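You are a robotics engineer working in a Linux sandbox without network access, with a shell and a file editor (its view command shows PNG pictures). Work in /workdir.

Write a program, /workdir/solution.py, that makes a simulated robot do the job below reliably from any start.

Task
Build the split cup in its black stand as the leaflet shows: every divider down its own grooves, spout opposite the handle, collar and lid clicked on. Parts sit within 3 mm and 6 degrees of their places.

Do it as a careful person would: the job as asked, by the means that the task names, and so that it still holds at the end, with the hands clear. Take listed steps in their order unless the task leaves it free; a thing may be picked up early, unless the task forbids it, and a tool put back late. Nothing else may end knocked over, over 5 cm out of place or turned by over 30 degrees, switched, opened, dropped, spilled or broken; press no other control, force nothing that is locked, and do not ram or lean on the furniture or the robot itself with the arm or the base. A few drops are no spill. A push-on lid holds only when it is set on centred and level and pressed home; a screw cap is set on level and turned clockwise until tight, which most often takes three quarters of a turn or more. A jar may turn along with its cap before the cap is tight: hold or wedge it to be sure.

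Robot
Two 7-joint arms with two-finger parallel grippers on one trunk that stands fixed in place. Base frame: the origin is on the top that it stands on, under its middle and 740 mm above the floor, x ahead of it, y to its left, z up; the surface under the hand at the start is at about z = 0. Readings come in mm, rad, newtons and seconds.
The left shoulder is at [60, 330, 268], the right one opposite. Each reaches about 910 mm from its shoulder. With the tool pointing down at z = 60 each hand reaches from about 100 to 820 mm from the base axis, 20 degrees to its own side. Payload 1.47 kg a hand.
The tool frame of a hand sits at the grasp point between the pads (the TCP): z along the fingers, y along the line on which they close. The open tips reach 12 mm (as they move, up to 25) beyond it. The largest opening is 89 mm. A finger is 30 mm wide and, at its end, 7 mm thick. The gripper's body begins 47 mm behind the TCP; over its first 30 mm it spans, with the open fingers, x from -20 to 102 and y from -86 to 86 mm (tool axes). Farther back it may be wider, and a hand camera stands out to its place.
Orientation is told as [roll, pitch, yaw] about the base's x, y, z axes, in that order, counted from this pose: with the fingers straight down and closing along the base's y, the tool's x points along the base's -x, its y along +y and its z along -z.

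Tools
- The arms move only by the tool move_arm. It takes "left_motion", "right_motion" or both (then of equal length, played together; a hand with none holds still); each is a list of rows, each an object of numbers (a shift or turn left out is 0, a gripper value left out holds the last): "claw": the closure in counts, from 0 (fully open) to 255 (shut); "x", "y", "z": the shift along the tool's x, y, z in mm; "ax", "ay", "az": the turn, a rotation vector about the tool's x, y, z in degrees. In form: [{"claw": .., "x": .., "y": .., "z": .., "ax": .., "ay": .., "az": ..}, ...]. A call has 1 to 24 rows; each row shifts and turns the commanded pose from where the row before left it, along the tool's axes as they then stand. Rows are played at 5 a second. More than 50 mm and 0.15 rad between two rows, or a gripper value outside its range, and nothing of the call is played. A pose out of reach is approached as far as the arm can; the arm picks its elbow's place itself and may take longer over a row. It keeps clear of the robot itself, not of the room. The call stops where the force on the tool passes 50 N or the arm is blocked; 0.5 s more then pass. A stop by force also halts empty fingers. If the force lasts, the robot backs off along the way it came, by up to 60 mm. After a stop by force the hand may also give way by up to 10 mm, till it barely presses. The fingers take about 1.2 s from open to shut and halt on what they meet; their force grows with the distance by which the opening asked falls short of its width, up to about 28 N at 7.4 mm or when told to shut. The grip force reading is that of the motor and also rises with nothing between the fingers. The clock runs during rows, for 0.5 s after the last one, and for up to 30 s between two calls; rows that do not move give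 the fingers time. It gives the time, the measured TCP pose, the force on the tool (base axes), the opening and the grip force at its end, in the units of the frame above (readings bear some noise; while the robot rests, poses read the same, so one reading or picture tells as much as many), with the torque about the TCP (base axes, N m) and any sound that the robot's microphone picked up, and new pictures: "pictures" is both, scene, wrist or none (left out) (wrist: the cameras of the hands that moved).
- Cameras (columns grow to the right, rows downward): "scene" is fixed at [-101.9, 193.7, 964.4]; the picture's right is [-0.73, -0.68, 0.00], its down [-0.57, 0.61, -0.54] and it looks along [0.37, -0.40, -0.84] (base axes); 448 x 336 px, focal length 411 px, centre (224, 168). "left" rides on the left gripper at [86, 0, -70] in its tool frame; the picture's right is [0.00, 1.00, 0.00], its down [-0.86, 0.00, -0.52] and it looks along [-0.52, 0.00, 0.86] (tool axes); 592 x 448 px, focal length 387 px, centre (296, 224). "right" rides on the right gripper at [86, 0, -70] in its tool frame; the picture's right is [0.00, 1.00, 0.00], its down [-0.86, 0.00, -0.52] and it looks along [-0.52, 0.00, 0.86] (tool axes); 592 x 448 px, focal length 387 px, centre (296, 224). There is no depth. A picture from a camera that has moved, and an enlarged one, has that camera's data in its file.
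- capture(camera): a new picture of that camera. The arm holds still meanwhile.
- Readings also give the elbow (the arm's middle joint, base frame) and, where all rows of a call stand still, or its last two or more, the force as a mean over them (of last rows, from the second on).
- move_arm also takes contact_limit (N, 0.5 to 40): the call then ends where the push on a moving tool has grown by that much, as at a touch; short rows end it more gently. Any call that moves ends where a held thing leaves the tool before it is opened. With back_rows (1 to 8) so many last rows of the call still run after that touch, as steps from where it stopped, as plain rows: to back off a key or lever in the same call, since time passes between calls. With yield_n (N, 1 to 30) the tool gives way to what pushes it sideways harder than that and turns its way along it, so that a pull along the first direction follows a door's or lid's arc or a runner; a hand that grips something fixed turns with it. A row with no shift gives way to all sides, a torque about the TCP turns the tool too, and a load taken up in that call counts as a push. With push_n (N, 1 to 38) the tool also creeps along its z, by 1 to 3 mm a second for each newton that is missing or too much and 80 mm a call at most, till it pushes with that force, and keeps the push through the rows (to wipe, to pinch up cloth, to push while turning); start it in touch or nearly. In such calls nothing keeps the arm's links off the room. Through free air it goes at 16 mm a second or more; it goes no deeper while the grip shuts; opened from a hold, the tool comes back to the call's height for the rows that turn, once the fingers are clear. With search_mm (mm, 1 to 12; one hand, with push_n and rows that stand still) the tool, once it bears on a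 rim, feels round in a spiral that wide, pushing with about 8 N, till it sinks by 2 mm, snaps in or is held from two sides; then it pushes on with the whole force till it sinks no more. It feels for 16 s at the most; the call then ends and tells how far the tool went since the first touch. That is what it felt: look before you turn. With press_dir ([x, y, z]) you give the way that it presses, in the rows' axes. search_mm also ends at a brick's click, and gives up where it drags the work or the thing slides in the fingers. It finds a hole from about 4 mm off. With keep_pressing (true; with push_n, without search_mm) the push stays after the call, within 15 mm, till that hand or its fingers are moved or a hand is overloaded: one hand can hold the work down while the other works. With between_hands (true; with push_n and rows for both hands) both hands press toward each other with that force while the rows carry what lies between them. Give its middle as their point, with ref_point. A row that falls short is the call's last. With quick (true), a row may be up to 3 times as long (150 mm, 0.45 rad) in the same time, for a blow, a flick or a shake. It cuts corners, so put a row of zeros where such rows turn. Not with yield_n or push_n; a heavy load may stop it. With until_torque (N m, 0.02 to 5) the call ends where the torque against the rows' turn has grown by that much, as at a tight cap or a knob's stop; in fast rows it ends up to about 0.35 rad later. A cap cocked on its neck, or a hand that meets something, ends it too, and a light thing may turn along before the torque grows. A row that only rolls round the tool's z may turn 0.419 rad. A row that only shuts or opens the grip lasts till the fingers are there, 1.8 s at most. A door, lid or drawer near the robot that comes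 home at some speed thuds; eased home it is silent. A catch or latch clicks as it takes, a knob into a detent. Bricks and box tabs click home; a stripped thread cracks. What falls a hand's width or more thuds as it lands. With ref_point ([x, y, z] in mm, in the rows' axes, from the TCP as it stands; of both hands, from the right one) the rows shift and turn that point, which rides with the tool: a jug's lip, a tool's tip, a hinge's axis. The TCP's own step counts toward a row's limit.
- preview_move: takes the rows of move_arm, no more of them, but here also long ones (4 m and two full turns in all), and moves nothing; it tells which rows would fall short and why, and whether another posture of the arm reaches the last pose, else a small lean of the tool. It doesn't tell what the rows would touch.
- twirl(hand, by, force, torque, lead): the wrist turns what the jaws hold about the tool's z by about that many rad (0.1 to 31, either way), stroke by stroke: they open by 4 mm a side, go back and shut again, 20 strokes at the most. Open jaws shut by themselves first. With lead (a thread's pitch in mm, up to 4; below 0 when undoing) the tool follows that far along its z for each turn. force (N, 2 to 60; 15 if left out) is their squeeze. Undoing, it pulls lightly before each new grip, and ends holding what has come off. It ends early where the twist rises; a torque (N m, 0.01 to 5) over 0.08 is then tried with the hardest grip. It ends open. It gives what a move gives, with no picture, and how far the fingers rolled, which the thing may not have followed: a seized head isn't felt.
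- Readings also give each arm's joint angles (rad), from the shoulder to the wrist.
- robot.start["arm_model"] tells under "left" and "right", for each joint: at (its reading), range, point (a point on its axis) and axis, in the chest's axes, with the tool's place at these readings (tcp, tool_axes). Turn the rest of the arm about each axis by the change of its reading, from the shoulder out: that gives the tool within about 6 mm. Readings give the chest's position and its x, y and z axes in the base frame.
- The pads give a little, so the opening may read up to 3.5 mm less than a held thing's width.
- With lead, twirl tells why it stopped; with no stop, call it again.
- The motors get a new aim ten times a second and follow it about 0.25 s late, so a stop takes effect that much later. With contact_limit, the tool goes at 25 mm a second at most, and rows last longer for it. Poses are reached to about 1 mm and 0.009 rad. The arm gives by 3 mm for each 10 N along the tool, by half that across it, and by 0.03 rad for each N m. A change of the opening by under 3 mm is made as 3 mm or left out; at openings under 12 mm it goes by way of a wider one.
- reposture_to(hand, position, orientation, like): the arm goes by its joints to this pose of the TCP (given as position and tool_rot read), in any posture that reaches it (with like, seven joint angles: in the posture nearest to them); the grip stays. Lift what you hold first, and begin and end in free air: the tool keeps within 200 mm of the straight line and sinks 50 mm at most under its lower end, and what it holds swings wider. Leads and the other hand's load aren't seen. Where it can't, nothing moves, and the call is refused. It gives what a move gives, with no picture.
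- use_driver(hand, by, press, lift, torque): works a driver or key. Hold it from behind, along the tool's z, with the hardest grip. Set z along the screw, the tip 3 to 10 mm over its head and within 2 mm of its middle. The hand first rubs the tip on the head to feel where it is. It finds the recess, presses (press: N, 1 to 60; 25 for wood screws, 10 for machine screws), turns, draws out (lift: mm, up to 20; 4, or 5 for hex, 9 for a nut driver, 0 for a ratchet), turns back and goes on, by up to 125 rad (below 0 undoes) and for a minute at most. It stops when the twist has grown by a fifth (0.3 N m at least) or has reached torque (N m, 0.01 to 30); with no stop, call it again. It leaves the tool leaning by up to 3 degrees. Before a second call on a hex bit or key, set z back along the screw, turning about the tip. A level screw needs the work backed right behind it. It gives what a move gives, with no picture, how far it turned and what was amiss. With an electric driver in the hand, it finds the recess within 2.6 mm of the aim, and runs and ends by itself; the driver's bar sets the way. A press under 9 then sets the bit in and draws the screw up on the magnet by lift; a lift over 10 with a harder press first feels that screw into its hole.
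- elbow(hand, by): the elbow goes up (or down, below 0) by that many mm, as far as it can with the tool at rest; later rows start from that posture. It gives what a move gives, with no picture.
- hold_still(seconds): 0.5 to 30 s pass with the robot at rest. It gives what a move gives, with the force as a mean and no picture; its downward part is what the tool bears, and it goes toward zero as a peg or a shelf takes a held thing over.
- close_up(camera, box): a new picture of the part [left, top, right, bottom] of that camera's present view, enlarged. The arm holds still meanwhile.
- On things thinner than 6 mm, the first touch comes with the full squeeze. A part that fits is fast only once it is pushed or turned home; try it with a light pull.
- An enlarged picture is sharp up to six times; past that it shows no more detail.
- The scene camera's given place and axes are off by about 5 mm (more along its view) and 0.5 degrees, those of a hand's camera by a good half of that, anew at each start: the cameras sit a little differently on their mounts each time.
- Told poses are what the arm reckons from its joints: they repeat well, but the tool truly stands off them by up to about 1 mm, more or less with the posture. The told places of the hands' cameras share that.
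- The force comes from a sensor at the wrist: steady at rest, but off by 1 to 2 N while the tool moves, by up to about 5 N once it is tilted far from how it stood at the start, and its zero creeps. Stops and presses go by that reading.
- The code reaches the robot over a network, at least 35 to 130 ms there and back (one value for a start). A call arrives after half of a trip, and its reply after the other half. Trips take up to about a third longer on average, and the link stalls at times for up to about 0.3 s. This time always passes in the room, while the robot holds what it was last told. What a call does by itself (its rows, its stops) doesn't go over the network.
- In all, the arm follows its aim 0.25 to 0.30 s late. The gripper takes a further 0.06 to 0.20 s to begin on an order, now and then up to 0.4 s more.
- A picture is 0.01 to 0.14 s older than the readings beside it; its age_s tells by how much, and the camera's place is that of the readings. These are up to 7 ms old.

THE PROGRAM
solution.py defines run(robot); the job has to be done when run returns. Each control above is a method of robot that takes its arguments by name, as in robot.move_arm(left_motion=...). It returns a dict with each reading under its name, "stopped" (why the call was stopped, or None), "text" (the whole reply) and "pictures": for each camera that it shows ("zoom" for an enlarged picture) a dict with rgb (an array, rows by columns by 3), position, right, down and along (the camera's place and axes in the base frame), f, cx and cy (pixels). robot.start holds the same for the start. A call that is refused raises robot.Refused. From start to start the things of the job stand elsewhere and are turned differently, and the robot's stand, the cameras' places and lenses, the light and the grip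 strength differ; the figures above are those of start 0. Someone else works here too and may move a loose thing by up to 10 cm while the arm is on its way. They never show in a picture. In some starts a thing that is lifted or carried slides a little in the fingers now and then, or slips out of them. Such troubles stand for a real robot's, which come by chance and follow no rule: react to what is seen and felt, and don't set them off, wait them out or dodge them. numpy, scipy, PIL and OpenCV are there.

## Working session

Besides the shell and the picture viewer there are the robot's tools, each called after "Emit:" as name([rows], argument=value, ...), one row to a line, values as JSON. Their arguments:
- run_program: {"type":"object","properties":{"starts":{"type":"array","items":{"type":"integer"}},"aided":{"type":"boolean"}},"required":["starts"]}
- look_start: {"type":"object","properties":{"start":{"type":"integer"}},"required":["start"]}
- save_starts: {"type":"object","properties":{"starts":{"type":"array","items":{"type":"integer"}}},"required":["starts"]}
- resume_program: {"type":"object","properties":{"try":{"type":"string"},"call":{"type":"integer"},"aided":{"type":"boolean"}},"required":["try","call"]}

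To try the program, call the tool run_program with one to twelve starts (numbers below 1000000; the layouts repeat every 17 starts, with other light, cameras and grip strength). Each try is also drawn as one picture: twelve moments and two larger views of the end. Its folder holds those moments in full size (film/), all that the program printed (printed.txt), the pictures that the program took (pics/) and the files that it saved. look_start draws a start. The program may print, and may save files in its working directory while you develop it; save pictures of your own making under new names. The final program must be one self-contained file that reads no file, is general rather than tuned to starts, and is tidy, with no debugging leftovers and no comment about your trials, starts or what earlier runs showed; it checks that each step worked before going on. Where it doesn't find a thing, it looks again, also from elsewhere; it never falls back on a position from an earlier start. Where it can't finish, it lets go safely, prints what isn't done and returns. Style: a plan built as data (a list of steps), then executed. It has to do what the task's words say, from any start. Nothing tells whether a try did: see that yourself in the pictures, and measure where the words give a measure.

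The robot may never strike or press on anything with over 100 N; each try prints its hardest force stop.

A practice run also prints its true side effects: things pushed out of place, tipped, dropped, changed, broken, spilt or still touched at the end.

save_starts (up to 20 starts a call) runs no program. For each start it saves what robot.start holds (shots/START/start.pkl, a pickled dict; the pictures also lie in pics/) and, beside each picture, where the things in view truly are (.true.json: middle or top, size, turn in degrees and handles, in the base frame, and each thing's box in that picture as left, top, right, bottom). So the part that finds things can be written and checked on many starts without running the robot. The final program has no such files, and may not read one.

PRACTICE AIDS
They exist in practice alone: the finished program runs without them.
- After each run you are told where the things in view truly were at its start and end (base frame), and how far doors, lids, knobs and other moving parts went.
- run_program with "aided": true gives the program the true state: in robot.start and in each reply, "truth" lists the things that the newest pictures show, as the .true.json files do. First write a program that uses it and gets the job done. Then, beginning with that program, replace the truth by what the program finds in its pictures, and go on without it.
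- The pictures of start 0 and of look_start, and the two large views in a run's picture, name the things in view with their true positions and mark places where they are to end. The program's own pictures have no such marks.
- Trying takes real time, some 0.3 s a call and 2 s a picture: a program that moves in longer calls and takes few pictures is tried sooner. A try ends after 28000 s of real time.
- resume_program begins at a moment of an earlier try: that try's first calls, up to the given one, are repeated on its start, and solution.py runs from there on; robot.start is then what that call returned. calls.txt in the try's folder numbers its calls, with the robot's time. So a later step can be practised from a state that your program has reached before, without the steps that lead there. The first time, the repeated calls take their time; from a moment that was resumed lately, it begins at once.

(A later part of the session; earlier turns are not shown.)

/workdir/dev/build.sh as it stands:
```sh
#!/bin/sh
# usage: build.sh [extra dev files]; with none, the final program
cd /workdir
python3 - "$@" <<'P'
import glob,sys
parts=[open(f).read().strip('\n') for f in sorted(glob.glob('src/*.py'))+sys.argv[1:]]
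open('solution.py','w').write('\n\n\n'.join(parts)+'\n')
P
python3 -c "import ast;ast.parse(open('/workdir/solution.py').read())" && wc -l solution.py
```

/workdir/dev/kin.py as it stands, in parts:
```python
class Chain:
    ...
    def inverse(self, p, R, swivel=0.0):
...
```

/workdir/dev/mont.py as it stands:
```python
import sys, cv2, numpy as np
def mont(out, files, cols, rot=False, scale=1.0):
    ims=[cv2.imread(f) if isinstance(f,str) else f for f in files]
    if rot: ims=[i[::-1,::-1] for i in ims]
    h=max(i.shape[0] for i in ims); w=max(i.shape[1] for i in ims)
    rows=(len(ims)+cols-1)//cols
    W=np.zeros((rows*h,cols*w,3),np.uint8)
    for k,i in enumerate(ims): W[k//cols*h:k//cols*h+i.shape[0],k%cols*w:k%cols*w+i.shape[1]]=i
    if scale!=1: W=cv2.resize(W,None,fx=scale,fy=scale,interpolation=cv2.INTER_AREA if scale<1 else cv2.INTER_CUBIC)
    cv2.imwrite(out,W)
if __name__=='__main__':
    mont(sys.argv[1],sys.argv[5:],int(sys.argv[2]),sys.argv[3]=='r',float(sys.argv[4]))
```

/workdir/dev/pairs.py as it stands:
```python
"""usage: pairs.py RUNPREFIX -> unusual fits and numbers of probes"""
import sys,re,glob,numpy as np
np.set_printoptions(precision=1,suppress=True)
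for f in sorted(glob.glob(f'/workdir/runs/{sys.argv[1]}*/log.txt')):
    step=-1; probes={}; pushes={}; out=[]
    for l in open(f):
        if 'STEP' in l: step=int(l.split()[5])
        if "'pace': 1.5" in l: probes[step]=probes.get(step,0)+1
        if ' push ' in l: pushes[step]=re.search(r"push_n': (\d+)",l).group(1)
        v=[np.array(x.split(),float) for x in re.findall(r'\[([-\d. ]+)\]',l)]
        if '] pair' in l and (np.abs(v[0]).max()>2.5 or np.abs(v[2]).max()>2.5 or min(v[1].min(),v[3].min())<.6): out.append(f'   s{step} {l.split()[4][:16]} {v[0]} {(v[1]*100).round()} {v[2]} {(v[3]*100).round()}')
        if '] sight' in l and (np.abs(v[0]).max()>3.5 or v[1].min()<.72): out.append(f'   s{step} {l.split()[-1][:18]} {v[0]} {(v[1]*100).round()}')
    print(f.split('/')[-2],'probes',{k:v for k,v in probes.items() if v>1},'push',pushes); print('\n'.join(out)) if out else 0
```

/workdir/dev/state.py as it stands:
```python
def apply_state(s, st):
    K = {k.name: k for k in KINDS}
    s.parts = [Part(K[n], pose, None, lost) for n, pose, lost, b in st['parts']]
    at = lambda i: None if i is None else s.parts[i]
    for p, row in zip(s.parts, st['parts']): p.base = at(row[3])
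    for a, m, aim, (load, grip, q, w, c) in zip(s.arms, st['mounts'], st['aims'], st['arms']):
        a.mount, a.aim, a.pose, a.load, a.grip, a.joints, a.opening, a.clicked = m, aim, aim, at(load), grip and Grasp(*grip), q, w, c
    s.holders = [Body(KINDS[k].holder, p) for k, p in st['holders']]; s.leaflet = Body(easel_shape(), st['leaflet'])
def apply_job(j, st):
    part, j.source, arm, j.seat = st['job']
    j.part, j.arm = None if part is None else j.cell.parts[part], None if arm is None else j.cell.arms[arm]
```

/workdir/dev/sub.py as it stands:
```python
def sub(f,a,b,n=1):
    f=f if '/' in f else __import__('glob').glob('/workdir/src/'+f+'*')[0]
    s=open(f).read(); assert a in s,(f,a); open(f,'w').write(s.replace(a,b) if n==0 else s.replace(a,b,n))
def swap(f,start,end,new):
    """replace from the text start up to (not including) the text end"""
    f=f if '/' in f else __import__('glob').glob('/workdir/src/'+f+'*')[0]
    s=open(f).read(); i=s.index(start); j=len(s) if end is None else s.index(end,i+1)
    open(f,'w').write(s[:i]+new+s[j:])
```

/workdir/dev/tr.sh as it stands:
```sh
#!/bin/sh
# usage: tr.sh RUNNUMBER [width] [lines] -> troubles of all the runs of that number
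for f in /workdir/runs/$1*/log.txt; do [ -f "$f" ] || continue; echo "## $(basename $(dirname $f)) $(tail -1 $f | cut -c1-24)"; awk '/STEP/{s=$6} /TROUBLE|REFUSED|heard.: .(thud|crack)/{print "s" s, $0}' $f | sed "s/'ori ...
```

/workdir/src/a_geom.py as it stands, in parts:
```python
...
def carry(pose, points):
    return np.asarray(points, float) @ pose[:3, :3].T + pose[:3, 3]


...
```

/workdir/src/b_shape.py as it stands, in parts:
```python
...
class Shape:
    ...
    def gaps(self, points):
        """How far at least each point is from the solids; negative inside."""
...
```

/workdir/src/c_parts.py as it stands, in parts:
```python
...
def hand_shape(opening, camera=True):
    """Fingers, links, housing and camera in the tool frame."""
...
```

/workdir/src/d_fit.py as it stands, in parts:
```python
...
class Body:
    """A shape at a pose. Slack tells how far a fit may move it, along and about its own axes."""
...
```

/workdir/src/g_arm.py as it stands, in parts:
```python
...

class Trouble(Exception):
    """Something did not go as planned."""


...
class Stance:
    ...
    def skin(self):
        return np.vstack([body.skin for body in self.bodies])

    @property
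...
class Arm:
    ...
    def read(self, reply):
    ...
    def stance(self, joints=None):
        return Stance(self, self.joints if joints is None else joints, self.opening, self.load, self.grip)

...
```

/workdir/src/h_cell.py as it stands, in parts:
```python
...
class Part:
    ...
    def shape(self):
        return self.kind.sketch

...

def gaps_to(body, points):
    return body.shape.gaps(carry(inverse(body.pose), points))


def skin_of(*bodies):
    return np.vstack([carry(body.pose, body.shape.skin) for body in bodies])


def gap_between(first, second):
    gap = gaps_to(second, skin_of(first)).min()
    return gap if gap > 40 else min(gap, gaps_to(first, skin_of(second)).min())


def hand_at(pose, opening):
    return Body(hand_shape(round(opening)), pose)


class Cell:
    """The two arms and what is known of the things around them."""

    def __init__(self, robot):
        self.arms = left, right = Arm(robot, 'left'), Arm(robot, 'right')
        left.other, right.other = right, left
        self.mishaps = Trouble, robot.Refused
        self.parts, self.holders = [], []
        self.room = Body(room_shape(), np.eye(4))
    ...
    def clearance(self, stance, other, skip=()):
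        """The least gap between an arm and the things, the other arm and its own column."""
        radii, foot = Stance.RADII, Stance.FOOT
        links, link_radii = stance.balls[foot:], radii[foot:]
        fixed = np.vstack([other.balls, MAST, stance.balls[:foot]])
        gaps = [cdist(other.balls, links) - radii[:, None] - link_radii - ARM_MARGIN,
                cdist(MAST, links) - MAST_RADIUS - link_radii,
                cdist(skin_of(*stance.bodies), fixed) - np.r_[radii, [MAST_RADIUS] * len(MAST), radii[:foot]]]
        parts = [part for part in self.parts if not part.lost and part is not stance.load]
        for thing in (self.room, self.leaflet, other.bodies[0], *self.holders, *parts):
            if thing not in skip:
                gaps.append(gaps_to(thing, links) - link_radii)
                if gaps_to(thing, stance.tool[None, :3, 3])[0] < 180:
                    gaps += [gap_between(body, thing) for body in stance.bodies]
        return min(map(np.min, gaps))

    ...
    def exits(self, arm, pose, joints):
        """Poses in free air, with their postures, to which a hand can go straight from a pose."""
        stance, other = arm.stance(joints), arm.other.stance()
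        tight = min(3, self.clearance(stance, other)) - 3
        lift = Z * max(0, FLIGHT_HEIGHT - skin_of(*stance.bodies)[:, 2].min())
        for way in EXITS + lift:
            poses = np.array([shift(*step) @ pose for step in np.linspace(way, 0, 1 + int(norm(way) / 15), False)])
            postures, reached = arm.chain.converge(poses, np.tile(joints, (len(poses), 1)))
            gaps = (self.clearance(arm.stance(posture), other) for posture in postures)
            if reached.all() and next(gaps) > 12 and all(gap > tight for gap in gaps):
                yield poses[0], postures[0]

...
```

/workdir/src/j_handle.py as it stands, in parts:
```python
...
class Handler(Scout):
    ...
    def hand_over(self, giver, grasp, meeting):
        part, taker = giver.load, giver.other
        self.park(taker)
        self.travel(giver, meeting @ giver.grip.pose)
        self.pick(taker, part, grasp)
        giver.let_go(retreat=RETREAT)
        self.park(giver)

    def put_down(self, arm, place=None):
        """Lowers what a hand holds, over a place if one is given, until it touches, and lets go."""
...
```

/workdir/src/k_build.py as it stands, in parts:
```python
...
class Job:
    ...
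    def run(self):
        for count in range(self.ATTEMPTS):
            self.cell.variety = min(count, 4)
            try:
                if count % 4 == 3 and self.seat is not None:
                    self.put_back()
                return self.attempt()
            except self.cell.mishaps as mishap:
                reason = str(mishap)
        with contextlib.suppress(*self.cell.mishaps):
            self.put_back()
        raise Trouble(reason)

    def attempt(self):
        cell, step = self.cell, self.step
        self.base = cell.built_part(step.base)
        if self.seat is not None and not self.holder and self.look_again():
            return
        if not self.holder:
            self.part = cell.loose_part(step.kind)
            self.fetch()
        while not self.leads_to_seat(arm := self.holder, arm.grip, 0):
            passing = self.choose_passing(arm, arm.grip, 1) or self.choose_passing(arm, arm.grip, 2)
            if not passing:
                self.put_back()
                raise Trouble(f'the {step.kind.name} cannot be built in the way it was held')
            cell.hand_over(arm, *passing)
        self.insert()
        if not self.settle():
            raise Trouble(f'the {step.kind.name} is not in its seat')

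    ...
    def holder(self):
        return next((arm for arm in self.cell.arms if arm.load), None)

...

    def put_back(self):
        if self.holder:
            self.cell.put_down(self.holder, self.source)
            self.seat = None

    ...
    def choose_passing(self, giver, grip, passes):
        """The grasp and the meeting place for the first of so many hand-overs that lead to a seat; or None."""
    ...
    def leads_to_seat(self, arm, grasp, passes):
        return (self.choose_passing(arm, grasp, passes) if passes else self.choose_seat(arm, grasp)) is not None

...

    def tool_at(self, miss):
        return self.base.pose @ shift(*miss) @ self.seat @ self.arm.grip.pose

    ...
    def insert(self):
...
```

```bash
cd /workdir && python3 - <<'E'
exec(open('dev/sub.py').read())
sub('g_','''        return np.vstack([body.skin for body in self.bodies])
''','''        return np.vstack([skin_of(body) for body in self.bodies])
''')
swap('h_','def gaps_to(','class Cell:','')
sub('g_','class Trouble(','''def gaps_to(body, points):
    return body.shape.gaps(carry(inverse(body.pose), points))


def skin_of(body):
    return carry(body.pose, body.shape.skin)


def gap_between(first, second):
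    gap = gaps_to(second, skin_of(first)).min()
    return gap if gap > 40 else min(gap, gaps_to(first, skin_of(second)).min())


def hand_at(pose, opening):
    return Body(hand_shape(round(opening)), pose)


class Trouble(''')
sub('h_','cdist(skin_of(*stance.bodies), fixed)','cdist(stance.skin, fixed)')
sub('h_','skin_of(*stance.bodies)[:, 2].min()','stance.lowest')
sub('k_','''        with contextlib.suppress(*self.cell.mishaps):
            self.put_back()
        raise Trouble(reason)
''','''        for place in (self.source, None):
            with contextlib.suppress(*self.cell.mishaps):
                self.put_down(place)
        raise Trouble(reason)
''')
sub('k_','self.put_back()','self.put_down(self.source)',0)
sub('k_','''    def put_back(self):
        if self.holder:
            self.cell.put_down(self.holder, self.source)
''','''    def put_down(self, place):
        if self.holder:
            self.cell.put_down(self.holder, place)
''')
swap('k_','        while not self.leads_to_seat(','        self.insert()\n','''        for passes in (2, 1, 0):
            if not self.leads_to_seat(self.holder, self.holder.grip, 0):
                self.pass_on(passes)
''')
sub('k_','''    def tool_at(self''','''    def pass_on(self, most):
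        """Hands the part to the other arm, if at most so many hand-overs lead to a seat; else puts it back."""
        giver = self.holder
        for passes in range(1, most + 1):
            if passing := self.choose_passing(giver, giver.grip, passes):
                return self.cell.hand_over(giver, *passing)
        self.put_down(self.source)
        raise Trouble(f'the {self.step.kind.name} cannot be built in the way it was held')

    def tool_at(self''')
E
echo "LAST_STEP=7; MAX_TRIES=3" > /tmp/l.py; python3 dev/resume.py 018_start2 7 /tmp/l.py; grep -n "skin_of" dev/*.py | head
```

```text
1923 solution.py
018_start2 call 261
dev/common.py:39:    links, lr = stance.balls[foot:], radii[foot:]; sk=skin_of(*stance.bodies)
```

Emit:
resume_program(try="018_start2", call=261, aided=true)

```text
start 2: the program ran to its end; ended at 477 s after 59 calls; force stops 0; side effects: none; picture: runs/020_start2/film.png
truly, at the start (base frame, mm): cup stand middle [375.0, -182.0, 11.0], turned -48.0 degrees; split cup middle [407.0, -422.0, 49.0], turned -51.0 degrees; cup divider middle [449.0, 164.0, 47.0], turned -90.0 degrees; cup divider middle [269.0, 36.0, 47.0], turned -90.0 degrees; cup divider middle [269.0, 164.0, 47.0], turned -90.0 degrees; cup divider middle [449.0, 36.0, 47.0], turned -90.0 degrees; cup divider middle [359.0, 36.0, 47.0], turned -90.0 degrees; cup divider middle [359.0, 164.0, 47.0], turned -90.0 degrees; cup handle middle [176.0, -359.0, 7.0], turned 44.0 degrees; spout comb middle [235.0, -410.0, 26.0], turned -13.0 degrees; spout collar middle [151.0, -601.0, 19.0], turned 43.0 degrees; cup lid middle [358.0, -660.0, 25.0], turned 72.0 degrees; split cup leaflet middle [620.0, -172.0, 133.0], turned -86.0 degrees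; parts board middle [358.0, 100.0, 14.0], turned -90.0 degrees; parts board middle [322.0, -522.0, 11.0], turned -103.0 degrees
truly, at the end (base frame, mm): cup stand middle [375.0, -182.0, 11.0], turned -48.0 degrees; split cup middle [380.0, -183.0, 52.0], turned 3.0 degrees; cup divider middle [376.0, -188.0, 54.0], turned 3.0 degrees; cup divider middle [375.0, -176.0, 54.0], turned 3.0 degrees; cup divider middle [375.0, -163.0, 54.0], turned 3.0 degrees; cup divider middle [377.0, -201.0, 54.0], turned 3.0 degrees; cup divider middle [376.0, -213.0, 54.0], turned 3.0 degrees; cup divider middle [375.0, -151.0, 54.0], turned 3.0 degrees; cup handle middle [449.0, -178.0, 55.0], turned 3.0 degrees; spout comb middle [235.0, -410.0, 26.0], turned -13.0 degrees; spout collar middle [151.0, -601.0, 19.0], turned 43.0 degrees; cup lid middle [358.0, -660.0, 25.0], turned 72.0 degrees; parts board middle [322.0, -522.0, 11.0], turned -103.0 degrees
```

```bash
cd /workdir && sed -i 's/sk=skin_of(\*stance.bodies)/sk=stance.skin/' dev/common.py && dev/build.sh dev/debug.py dev/trace.py
```

```text
1890 solution.py
```

Emit:
run_program(starts=[103,104,106,107,108,112,115,116,117,118], aided=true)

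```text
start 103: the program ran to its end; ended at 710 s after 465 calls; force stops 0; side effects: none; picture: runs/021_start103/film.png
truly, at the start (base frame, mm): cup stand middle [365.0, -196.0, 11.0], turned 43.0 degrees; split cup middle [366.0, -429.0, 49.0], turned -96.0 degrees; cup divider middle [444.0, 164.0, 47.0], turned -91.0 degrees; cup divider middle [262.0, 38.0, 47.0], turned -91.0 degrees; cup divider middle [264.0, 166.0, 47.0], turned -91.0 degrees; cup divider middle [442.0, 36.0, 47.0], turned -91.0 degrees; cup divider middle [352.0, 37.0, 47.0], turned -91.0 degrees; cup divider middle [354.0, 165.0, 47.0], turned -91.0 degrees; cup handle middle [103.0, -204.0, 25.0], turned 55.0 degrees; spout collar middle [162.0, -582.0, 23.0], turned -116.0 degrees; cup lid middle [414.0, -638.0, 25.0], turned -55.0 degrees; parts board middle [352.0, 101.0, 14.0], turned -91.0 degrees; split cup leaflet middle [617.0, -202.0, 133.0], turned -89.0 degrees; parts board middle [310.0, -525.0, 11.0], turned -92.0 degrees
truly, at the end (base frame, mm): cup stand middle [365.0, -196.0, 11.0], turned 43.0 degrees; split cup middle [370.0, -197.0, 52.0], turned 0.0 degrees; cup divider middle [367.0, -202.0, 54.0], turned 0.0 degrees; cup divider middle [366.0, -190.0, 54.0], turned 0.0 degrees; cup divider middle [367.0, -177.0, 54.0], turned 0.0 degrees; cup divider middle [365.0, -215.0, 54.0], turned 0.0 degrees; cup divider middle [366.0, -227.0, 54.0], turned 0.0 degrees; cup divider middle [367.0, -165.0, 54.0], turned 0.0 degrees; cup handle middle [440.0, -196.0, 55.0], turned 0.0 degrees; spout comb middle [293.0, -195.0, 112.0], turned 180.0 degrees; spout collar middle [348.0, -196.0, 100.0], turned 0.0 degrees; cup lid middle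 [366.0, -196.0, 124.0], turned 5.0 degrees; parts board middle [310.0, -525.0, 11.0], turned -92.0 degrees

start 104: the program ran to its end; ended at 908 s after 696 calls; force stops 0; side effects: none; picture: runs/021_start104/film.png
truly, at the start (base frame, mm): cup stand middle [375.0, -182.0, 11.0], turned -48.0 degrees; split cup middle [407.0, -422.0, 49.0], turned -51.0 degrees; cup divider middle [449.0, 164.0, 47.0], turned -90.0 degrees; cup divider middle [269.0, 36.0, 47.0], turned -90.0 degrees; cup divider middle [269.0, 164.0, 47.0], turned -90.0 degrees; cup divider middle [449.0, 36.0, 47.0], turned -90.0 degrees; cup divider middle [359.0, 36.0, 47.0], turned -90.0 degrees; cup divider middle [359.0, 164.0, 47.0], turned -90.0 degrees; cup handle middle [176.0, -359.0, 7.0], turned 44.0 degrees; spout comb middle [235.0, -410.0, 26.0], turned -13.0 degrees; spout collar middle [151.0, -601.0, 19.0], turned 43.0 degrees; cup lid middle [358.0, -660.0, 25.0], turned 72.0 degrees; split cup leaflet middle [620.0, -172.0, 133.0], turned -86.0 degrees; parts board middle [358.0, 100.0, 14.0], turned -90.0 degrees; parts board middle [322.0, -522.0, 11.0], turned -103.0 degrees
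truly, at the end (base frame, mm): cup stand middle [375.0, -182.0, 11.0], turned -48.0 degrees; split cup middle [380.0, -183.0, 52.0], turned -1.0 degrees; cup divider middle [375.0, -187.0, 54.0], turned -1.0 degrees; cup divider middle [376.0, -175.0, 54.0], turned -1.0 degrees; cup divider middle [376.0, -200.0, 54.0], turned -1.0 degrees; cup divider middle [377.0, -162.0, 54.0], turned -1.0 degrees; cup divider middle [376.0, -150.0, 54.0], turned -1.0 degrees; cup divider middle [376.0, -212.0, 54.0], turned -1.0 degrees; cup handle middle [450.0, -182.0, 55.0], turned -1.0 degrees; spout comb middle [303.0, -181.0, 112.0], turned 180.0 degrees; spout collar middle [358.0, -181.0, 100.0], turned 0.0 degrees; cup lid middle [376.0, -181.0, 124.0], turned 163.0 degrees; parts board middle [321.0, -523.0, 11.0], turned -103.0 degrees

start 106: the program ran to its end; ended at 650 s after 417 calls; force stops 0; side effects: none; picture: runs/021_start106/film.png
truly, at the start (base frame, mm): cup stand middle [364.0, -184.0, 11.0], turned 34.0 degrees; split cup middle [421.0, -472.0, 49.0], turned -86.0 degrees; cup divider middle [433.0, 156.0, 47.0], turned -94.0 degrees; cup divider middle [246.0, 39.0, 47.0], turned -94.0 degrees; cup divider middle [254.0, 167.0, 47.0], turned -94.0 degrees; cup divider middle [425.0, 28.0, 47.0], turned -94.0 degrees; cup divider middle [336.0, 33.0, 47.0], turned -94.0 degrees; cup divider middle [344.0, 161.0, 47.0], turned -94.0 degrees; cup handle middle [293.0, -342.0, 25.0], turned -154.0 degrees; spout comb middle [236.0, -428.0, 26.0], turned -8.0 degrees; spout collar middle [173.0, -611.0, 22.0], turned 131.0 degrees; cup lid middle [490.0, -636.0, 21.0], turned -22.0 degrees; split cup leaflet middle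 [617.0, -184.0, 133.0], turned -93.0 degrees; parts board middle [339.0, 97.0, 14.0], turned -94.0 degrees; parts board middle [333.0, -532.0, 11.0], turned -98.0 degrees
truly, at the end (base frame, mm): cup stand middle [364.0, -184.0, 11.0], turned 34.0 degrees; split cup middle [369.0, -185.0, 52.0], turned -1.0 degrees; cup divider middle [364.0, -190.0, 54.0], turned -1.0 degrees; cup divider middle [364.0, -177.0, 54.0], turned -1.0 degrees; cup divider middle [364.0, -164.0, 54.0], turned -1.0 degrees; cup divider middle [364.0, -202.0, 54.0], turned -1.0 degrees; cup divider middle [363.0, -214.0, 54.0], turned -2.0 degrees; cup divider middle [365.0, -152.0, 54.0], turned -1.0 degrees; cup handle middle [438.0, -185.0, 55.0], turned -1.0 degrees; spout comb middle [291.0, -181.0, 112.0], turned 179.0 degrees; spout collar middle [347.0, -183.0, 100.0], turned -1.0 degrees; cup lid middle [365.0, -183.0, 124.0], turned 38.0 degrees; parts board middle [333.0, -532.0, 11.0], turned -98.0 degrees

start 107: the program ran to its end; ended at 634 s after 425 calls; force stops 0; side effects: none; picture: runs/021_start107/film.png
truly, at the start (base frame, mm): cup stand middle [370.0, -239.0, 11.0], turned -90.0 degrees; split cup middle [381.0, -396.0, 49.0], turned -71.0 degrees; cup divider middle [449.0, 164.0, 47.0], turned -90.0 degrees; cup divider middle [269.0, 36.0, 47.0], turned -90.0 degrees; cup divider middle [449.0, 36.0, 47.0], turned -90.0 degrees; cup divider middle [359.0, 36.0, 47.0], turned -90.0 degrees; cup divider middle [359.0, 164.0, 47.0], turned -90.0 degrees; cup handle middle [558.0, -512.0, 25.0], turned -133.0 degrees; spout comb middle [191.0, -398.0, 26.0], turned 7.0 degrees; spout collar middle [202.0, -618.0, 21.0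], turned -16.0 degrees; cup lid middle [385.0, -601.0, 25.0], turned -106.0 degrees; split cup leaflet middle [626.0, -257.0, 133.0], turned -89.0 degrees; parts board middle [358.0, 100.0, 14.0], turned -90.0 degrees; parts board middle [310.0, -475.0, 11.0], turned -83.0 degrees
truly, at the end (base frame, mm): cup stand middle [370.0, -239.0, 11.0], turned -90.0 degrees; split cup middle [375.0, -241.0, 52.0], turned -1.0 degrees; cup divider middle [371.0, -245.0, 54.0], turned -1.0 degrees; cup divider middle [371.0, -233.0, 54.0], turned -1.0 degrees; cup divider middle [370.0, -258.0, 54.0], turned -1.0 degrees; cup divider middle [371.0, -220.0, 54.0], turned -1.0 degrees; cup divider middle [370.0, -271.0, 54.0], turned -1.0 degrees; cup divider middle [371.0, -208.0, 54.0], turned -1.0 degrees; cup handle middle [444.0, -241.0, 55.0], turned -1.0 degrees; spout comb middle [297.0, -236.0, 112.0], turned 178.0 degrees; spout collar middle [353.0, -239.0, 100.0], turned -2.0 degrees; cup lid middle [371.0, -239.0, 124.0], turned -15.0 degrees; parts board middle [310.0, -475.0, 11.0], turned -83.0 degrees

start 108: the program ran to its end; ended at 668 s after 425 calls; force stops 0; side effects: none; picture: runs/021_start108/film.png
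truly, at the start (base frame, mm): cup stand middle [374.0, -246.0, 11.0], turned 7.0 degrees; split cup middle [372.0, -440.0, 49.0], turned -93.0 degrees; cup divider middle [423.0, 158.0, 47.0], turned -95.0 degrees; cup divider middle [232.0, 47.0, 47.0], turned -95.0 degrees; cup divider middle [244.0, 174.0, 47.0], turned -95.0 degrees; cup divider middle [412.0, 30.0, 47.0], turned -95.0 degrees; cup divider middle [322.0, 38.0, 47.0], turned -95.0 degrees; cup divider middle [334.0, 166.0, 47.0], turned -95.0 degrees; cup handle middle [333.0, -75.0, 25.0], turned -178.0 degrees; spout comb middle [209.0, -445.0, 26.0], turned 8.0 degrees; spout collar middle [276.0, -639.0, 24.0], turned -107.0 degrees; cup lid middle [494.0, -637.0, 23.0], turned 45.0 degrees; parts board middle [330.0, -518.0, 11.0], turned -82.0 degrees; parts board middle [327.0, 102.0, 14.0], turned -95.0 degrees; split cup leaflet middle [622.0, -251.0, 133.0], turned -87.0 degrees
truly, at the end (base frame, mm): cup stand middle [374.0, -246.0, 11.0], turned 7.0 degrees; split cup middle [379.0, -248.0, 52.0], turned 0.0 degrees; cup divider middle [375.0, -252.0, 54.0], turned -1.0 degrees; cup divider middle [375.0, -240.0, 54.0], turned -1.0 degrees; cup divider middle [375.0, -227.0, 54.0], turned -1.0 degrees; cup divider middle [375.0, -265.0, 54.0], turned -1.0 degrees; cup divider middle [376.0, -215.0, 54.0], turned 0.0 degrees; cup divider middle [375.0, -277.0, 54.0], turned 0.0 degrees; cup handle middle [449.0, -247.0, 55.0], turned 0.0 degrees; spout comb middle [302.0, -245.0, 112.0], turned 180.0 degrees; spout collar middle [357.0, -246.0, 100.0], turned -1.0 degrees; cup lid middle [375.0, -246.0, 124.0], turned 75.0 degrees; parts board middle [330.0, -518.0, 11.0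], turned -82.0 degrees

start 112: the program ran to its end; ended at 674 s after 424 calls; force stops 0; side effects: none; picture: runs/021_start112/film.png
truly, at the start (base frame, mm): cup stand middle [372.0, -156.0, 11.0], turned 175.0 degrees; split cup middle [298.0, -418.0, 49.0], turned 90.0 degrees; cup divider middle [449.0, 164.0, 47.0], turned -90.0 degrees; cup divider middle [449.0, 36.0, 47.0], turned -90.0 degrees; cup divider middle [359.0, 36.0, 47.0], turned -90.0 degrees; cup divider middle [359.0, 164.0, 47.0], turned -90.0 degrees; cup handle middle [557.0, -545.0, 25.0], turned 8.0 degrees; spout comb middle [222.0, -430.0, 26.0], turned -6.0 degrees; spout collar middle [164.0, -616.0, 20.0], turned 53.0 degrees; cup lid middle [410.0, -702.0, 22.0], turned 129.0 degrees; parts board middle [321.0, -532.0, 11.0], turned -96.0 degrees; split cup leaflet middle [619.0, -225.0, 133.0], turned -90.0 degrees; parts board middle [358.0, 100.0, 14.0], turned -90.0 degrees
truly, at the end (base frame, mm): cup stand middle [372.0, -156.0, 11.0], turned 175.0 degrees; split cup middle [376.0, -157.0, 52.0], turned -1.0 degrees; cup divider middle [373.0, -162.0, 54.0], turned -1.0 degrees; cup divider middle [373.0, -150.0, 54.0], turned -1.0 degrees; cup divider middle [372.0, -174.0, 54.0], turned -1.0 degrees; cup divider middle [373.0, -137.0, 54.0], turned -1.0 degrees; cup divider middle [371.0, -187.0, 54.0], turned -1.0 degrees; cup divider middle [373.0, -125.0, 54.0], turned -1.0 degrees; cup handle middle [446.0, -158.0, 55.0], turned -1.0 degrees; spout comb middle [300.0, -154.0, 112.0], turned 178.0 degrees; spout collar middle [355.0, -155.0, 100.0], turned -2.0 degrees; cup lid middle [372.0, -156.0, 124.0], turned -141.0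 degrees; parts board middle [321.0, -532.0, 11.0], turned -96.0 degrees
truly, parts that move: second window handle turns from 0 (shut) to 90 (open) degrees: 0 at the start, 0 to 0 on the way, 0 at the end

start 115: the program ran to its end; ended at 659 s after 417 calls; force stops 0; side effects: none; picture: runs/021_start115/film.png
truly, at the start (base frame, mm): cup stand middle [344.0, -161.0, 11.0], turned -38.0 degrees; split cup middle [392.0, -378.0, 46.0], turned -6.0 degrees; cup divider middle [434.0, 159.0, 47.0], turned -91.0 degrees; cup divider middle [252.0, 34.0, 47.0], turned -91.0 degrees; cup divider middle [254.0, 162.0, 47.0], turned -91.0 degrees; cup divider middle [432.0, 31.0, 47.0], turned -91.0 degrees; cup divider middle [342.0, 32.0, 47.0], turned -91.0 degrees; cup divider middle [344.0, 160.0, 47.0], turned -91.0 degrees; cup handle middle [291.0, -330.0, 25.0], turned 162.0 degrees; spout comb middle [217.0, -438.0, 26.0], turned -1.0 degrees; spout collar middle [225.0, -555.0, 24.0], turned -97.0 degrees; cup lid middle [383.0, -675.0, 23.0], turned -116.0 degrees; parts board middle [342.0, 96.0, 14.0], turned -91.0 degrees; split cup leaflet middle [614.0, -253.0, 133.0], turned -86.0 degrees; parts board middle [325.0, -530.0, 11.0], turned -91.0 degrees
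truly, at the end (base frame, mm): cup stand middle [344.0, -161.0, 11.0], turned -38.0 degrees; split cup middle [349.0, -162.0, 52.0], turned -1.0 degrees; cup divider middle [345.0, -167.0, 54.0], turned -1.0 degrees; cup divider middle [345.0, -154.0, 54.0], turned -1.0 degrees; cup divider middle [346.0, -142.0, 54.0], turned -1.0 degrees; cup divider middle [345.0, -179.0, 54.0], turned -1.0 degrees; cup divider middle [346.0, -192.0, 54.0], turned -1.0 degrees; cup divider middle [346.0, -129.0, 54.0], turned -1.0 degrees; cup handle middle [419.0, -162.0, 55.0], turned -1.0 degrees; spout comb middle [272.0, -160.0, 112.0], turned 179.0 degrees; spout collar middle [327.0, -161.0, 100.0], turned -1.0 degrees; cup lid middle [345.0, -161.0, 124.0], turned -25.0 degrees; parts board middle [325.0, -530.0, 11.0], turned -91.0 degrees

start 116: the program ran to its end; ended at 656 s after 432 calls; force stops 0; side effects: none; picture: runs/021_start116/film.png
truly, at the start (base frame, mm): cup stand middle [370.0, -214.0, 11.0], turned -7.0 degrees; split cup middle [389.0, -451.0, 49.0], turned -151.0 degrees; cup divider middle [449.0, 164.0, 47.0], turned -90.0 degrees; cup divider middle [449.0, 36.0, 47.0], turned -90.0 degrees; cup divider middle [359.0, 36.0, 47.0], turned -90.0 degrees; cup divider middle [359.0, 164.0, 47.0], turned -90.0 degrees; cup handle middle [352.0, -338.0, 25.0], turned -98.0 degrees; spout comb middle [224.0, -436.0, 26.0], turned -14.0 degrees; spout collar middle [158.0, -639.0, 19.0], turned 43.0 degrees; cup lid middle [391.0, -724.0, 23.0], turned -93.0 degrees; parts board middle [308.0, -551.0, 11.0], turned -104.0 degrees; parts board middle [358.0, 100.0, 14.0], turned -90.0 degrees; split cup leaflet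 middle [615.0, -170.0, 133.0], turned -93.0 degrees; second window handle middle [779.0, -543.0, 537.0], turned to 0.0 degrees (shut 0.0, open 90.0)
truly, at the end (base frame, mm): cup stand middle [370.0, -214.0, 11.0], turned -7.0 degrees; split cup middle [367.0, -212.0, 52.0], turned 180.0 degrees; cup divider middle [372.0, -207.0, 54.0], turned 0.0 degrees; cup divider middle [372.0, -219.0, 54.0], turned 0.0 degrees; cup divider middle [372.0, -232.0, 54.0], turned 0.0 degrees; cup divider middle [372.0, -195.0, 54.0], turned 0.0 degrees; cup divider middle [373.0, -245.0, 54.0], turned 0.0 degrees; cup divider middle [373.0, -183.0, 54.0], turned 0.0 degrees; cup handle middle [298.0, -213.0, 55.0], turned 180.0 degrees; spout comb middle [444.0, -212.0, 112.0], turned -180.0 degrees; spout collar middle [389.0, -213.0, 100.0], turned -179.0 degrees; cup lid middle [371.0, -214.0, 124.0], turned -3.0 degrees; parts board middle [308.0, -551.0, 11.0], turned -104.0 degrees
truly, parts that move: second window handle turns from 0 (shut) to 90 (open) degrees: 0 at the start, 0 to 0 on the way, 0 at the end

start 117: the program ran to its end; ended at 650 s after 428 calls; force stops 0; side effects: none; picture: runs/021_start117/film.png
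truly, at the start (base frame, mm): cup stand middle [357.0, -208.0, 11.0], turned -25.0 degrees; split cup middle [376.0, -456.0, 49.0], turned -50.0 degrees; cup divider middle [431.0, 161.0, 47.0], turned -90.0 degrees; cup divider middle [252.0, 32.0, 47.0], turned -90.0 degrees; cup divider middle [432.0, 33.0, 47.0], turned -90.0 degrees; cup divider middle [342.0, 32.0, 47.0], turned -90.0 degrees; cup divider middle [341.0, 160.0, 47.0], turned -90.0 degrees; cup handle middle [324.0, -335.0, 25.0], turned 34.0 degrees; spout comb middle [221.0, -446.0, 26.0], turned 5.0 degrees; spout collar middle [231.0, -549.0, 24.0], turned 101.0 degrees; cup lid middle [430.0, -622.0, 25.0], turned 61.0 degrees; parts board middle [338.0, -527.0, 11.0], turned -85.0 degrees; split cup leaflet middle [618.0, -216.0, 133.0], turned -92.0 degrees; parts board middle [340.0, 96.0, 14.0], turned -90.0 degrees
truly, at the end (base frame, mm): cup stand middle [357.0, -208.0, 11.0], turned -25.0 degrees; split cup middle [362.0, -210.0, 52.0], turned -1.0 degrees; cup divider middle [358.0, -215.0, 54.0], turned -1.0 degrees; cup divider middle [358.0, -202.0, 54.0], turned -1.0 degrees; cup divider middle [359.0, -190.0, 54.0], turned -1.0 degrees; cup divider middle [358.0, -227.0, 54.0], turned -1.0 degrees; cup divider middle [358.0, -177.0, 54.0], turned -1.0 degrees; cup divider middle [357.0, -240.0, 54.0], turned -1.0 degrees; cup handle middle [432.0, -209.0, 55.0], turned -1.0 degrees; spout comb middle [285.0, -207.0, 112.0], turned 179.0 degrees; spout collar middle [340.0, -208.0, 100.0], turned -1.0 degrees; cup lid middle [358.0, -208.0, 124.0], turned 121.0 degrees; parts board middle [338.0, -527.0, 11.0], turned -85.0 degrees

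start 118: the program ran to its end; ended at 658 s after 436 calls; force stops 0; side effects: none; picture: runs/021_start118/film.png
truly, at the start (base frame, mm): cup stand middle [349.0, -170.0, 11.0], turned -10.0 degrees; split cup middle [392.0, -343.0, 47.0], turned -28.0 degrees; cup divider middle [449.0, 164.0, 47.0], turned -90.0 degrees; cup divider middle [269.0, 36.0, 47.0], turned -90.0 degrees; cup divider middle [269.0, 164.0, 47.0], turned -90.0 degrees; cup divider middle [449.0, 36.0, 47.0], turned -90.0 degrees; cup divider middle [359.0, 36.0, 47.0], turned -90.0 degrees; cup divider middle [359.0, 164.0, 47.0], turned -90.0 degrees; cup handle middle [277.0, -721.0, 25.0], turned 99.0 degrees; spout collar middle [241.0, -504.0, 24.0], turned 44.0 degrees; cup lid middle [479.0, -511.0, 25.0], turned 11.0 degrees; parts board middle [358.0, 100.0, 14.0], turned -90.0 degrees; parts board middle [337.0, -483.0, 11.0], turned -95.0 degrees; split cup leaflet middle [627.0, -215.0, 133.0], turned -92.0 degrees
truly, at the end (base frame, mm): cup stand middle [349.0, -170.0, 11.0], turned -10.0 degrees; split cup middle [354.0, -171.0, 52.0], turned 1.0 degrees; cup divider middle [351.0, -176.0, 54.0], turned 1.0 degrees; cup divider middle [350.0, -164.0, 54.0], turned 1.0 degrees; cup divider middle [350.0, -151.0, 54.0], turned 1.0 degrees; cup divider middle [351.0, -189.0, 54.0], turned 1.0 degrees; cup divider middle [349.0, -139.0, 54.0], turned 1.0 degrees; cup divider middle [352.0, -201.0, 54.0], turned 2.0 degrees; cup handle middle [424.0, -168.0, 55.0], turned 1.0 degrees; spout comb middle [277.0, -172.0, 112.0], turned -178.0 degrees; spout collar middle [332.0, -170.0, 100.0], turned 2.0 degrees; cup lid middle [350.0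, -170.0, 124.0], turned 71.0 degrees; parts board middle [337.0, -483.0, 11.0], turned -95.0 degrees
```

```bash
cd /workdir; sh dev/tr.sh 021; python3 dev/pairs.py 021 | cut -c1-200 | head -60
```

```text
## 021_start103 [465 710s 800r] END
s7 [265] ('the handle lies otherwise than it seemed') <- fetch pick sight
s7 [268] ('the handle lies otherwise than it seemed') <- fetch pick sight
s7 [272] ('the handle lies otherwise than it seemed') <- fetch pick sight
s7 [280] ('the handle lies otherwise than it seemed') <- fetch pick sight
## 021_start104 [696 908s 1025r] END
s0 [68]     reposture_to stopped: stopped (right hand): the held thing left the tool; the commanded pose is n {'heard': 'thud', 'stopped (right hand)': 'the held thing le
s0 [68] ('the cup slipped out of the fingers') <- insert travel jump mind_loads
s7 [434] ('the handle does not go in') <- insert
s9 [609] ('the comb slipped out of the fingers') <- fetch move mind_loads
## 021_start106 [417 650s 757r] END
## 021_start107 [425 634s 769r] END
## 021_start108 [425 668s 782r] END
## 021_start112 [424 674s 788r] END
## 021_start115 [417 659s 764r] END
## 021_start116 [432 656s 785r] END
## 021_start117 [428 650s 765r] END
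## 021_start118 [436 658s 795r] END
021_start103 probes {7: 2} push {8: '15', 10: '22'}
   s0 d017_pair_cup.pk [-0. -0. -0. -0.  0. -0.] [92. 86. 89.] [ 0.6  0.2 -0.2 -0.  -0.  -0. ] [79. 58.]
   s0 d018_pair_cup.pk [-0.6 -0.4  0.2 -0.1  0.   0.2] [91. 82. 87.] [-0.4 -0.1 -0.1 -0.   0.1 -0. ] [72. 55.]
   s7 d049_sight_handle. [  -0.7   -1.    49.3 -179.1    0.4   -0.5] [95.]
   s7 d050_sight_handle. [  0.1   0.1  49.4 179.1  -0.3   0.4] [95.]
   s7 d051_sight_handle. [  -0.7   -1.    49.8 -179.9    0.    -0.3] [95.]
   s7 d052_sight_handle. [   0.3    0.9   49.8 -179.9   -0.2   -0.3] [94.]
021_start104 probes {7: 10} push {8: '22', 10: '30'}
   s7 d063_pair_handle [ 0.6 -0.1  0.3  0.1 -1.   0.6] [75. 94. 87.] [-0.4  0.4 -1.9  0.3 -0.2  3.1] [96. 90.]
   s7 d064_pair_handle [ 1.3  0.  -1.7  0.  -2.5 -0.1] [74. 94. 85.] [ 0.1 -0.3 -0.4 -0.1 -0.1 -0.2] [91. 91.]
   s8 d081_pair_collar [-0.2  0.5 -6.3  0.1 -0.9 -0.1] [91. 93. 92.] [ 1.3 -0.1 -0.2  0.2 -0.5  0.4] [90. 84.]
   s9 d089_sight_comb.pk [ 4.3  4.7 -2.2  3.3 -5.3  2.3] [96.]
021_start106 probes {} push {8: '22', 10: '22'}
   s0 d016_pair_cup.pk [-0.1 -0.3 -0.1 -0.5  0.1 -0. ] [91. 88. 90.] [ 1.   0.3  0.3  0.3 -0.2 -0. ] [79. 58.]
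   s0 d017_pair_cup.pk [ 0.  -0.1  0.  -0.  -0.  -0. ] [91. 87. 89.] [-0.2  0.1  0.3  0.1  0.   0. ] [78. 54.]
   s0 d018_pair_cup.pk [ 0.8 -0.2  0.  -0.3 -0.  -0.2] [91. 87. 89.] [-0.2 -0.2 -0.2 -0.2  0.  -0. ] [76. 56.]
021_start107 probes {} push {8: '30', 10: '30'}
   s0 d016_pair_cup.pk [-0.1 -0.3 -0.  -0.5  0.  -0.3] [92. 89. 91.] [-0.1 -0.1  0.7  0.2 -0.   0. ] [72. 57.]
   s0 d017_pair_cup.pk [ 0.1 -0.1  0.  -0.  -0.  -0. ] [92. 87. 90.] [-0.   0.  -0.1  0.1 -0.1  0. ] [73. 56.]
   s0 d018_pair_cup.pk [ 0.8 -0.1  0.1 -0.4  0.1  0.1] [90. 84. 87.] [ 0.3 -0.1 -0.2 -0.2  0.  -0. ] [69. 53.]
021_start108 probes {} push {8: '30', 10: '15'}
   s0 d018_pair_cup.pk [-0.3 -0.6 -0.2 -0.3 -0.  -0. ] [90. 87. 89.] [-0.6 -0.1 -0.3 -0.2  0.  -0. ] [69. 57.]
021_start112 probes {} push {8: '30', 10: '30'}
021_start115 probes {7: 2} push {8: '30', 10: '30'}
021_start116 probes {} push {8: '22', 10: '15'}
   s5 d042_pair_yellow [-1.1  0.  -8.8  0.   0.4  0. ] [98. 99. 98.] [-0.3 -0.2  0.2  0.   0.   0. ] [80. 90.]
021_start117 probes {} push {8: '15', 10: '30'}
   s0 d017_pair_cup.pk [ 0.  -0.1 -0.  -0.  -0.  -0. ] [94. 83. 89.] [-0.2  0.  -0.   0.   0.1  0. ] [76. 56.]
   s0 d018_pair_cup.pk [ 0.7 -0.5  0.3 -0.2 -0.1  0. ] [91. 82. 87.] [ 0.1  0.  -0.1 -0.1 -0.  -0. ] [76. 58.]
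021_start118 probes {} push {8: '30', 10: '22'}
   s0 d016_pair_cup.pk [ 0.  -0.2 -0.3 -0.4 -0.1  0.1] [91. 86. 89.] [ 0.5  0.2  0.3  0.4 -0.1 -0. ] [84. 59.]
   s0 d017_pair_cup.pk [-0. -0.  0. -0.  0.  0.] [93. 86. 90.] [ 0.1 -0.4  0.2  0.  -0.1 -0. ] [76. 57.]
   s6 d044_sight_orange_ [ 1.5  2.1 -3.5 -0.3  0.3  0.2] [89.]
```

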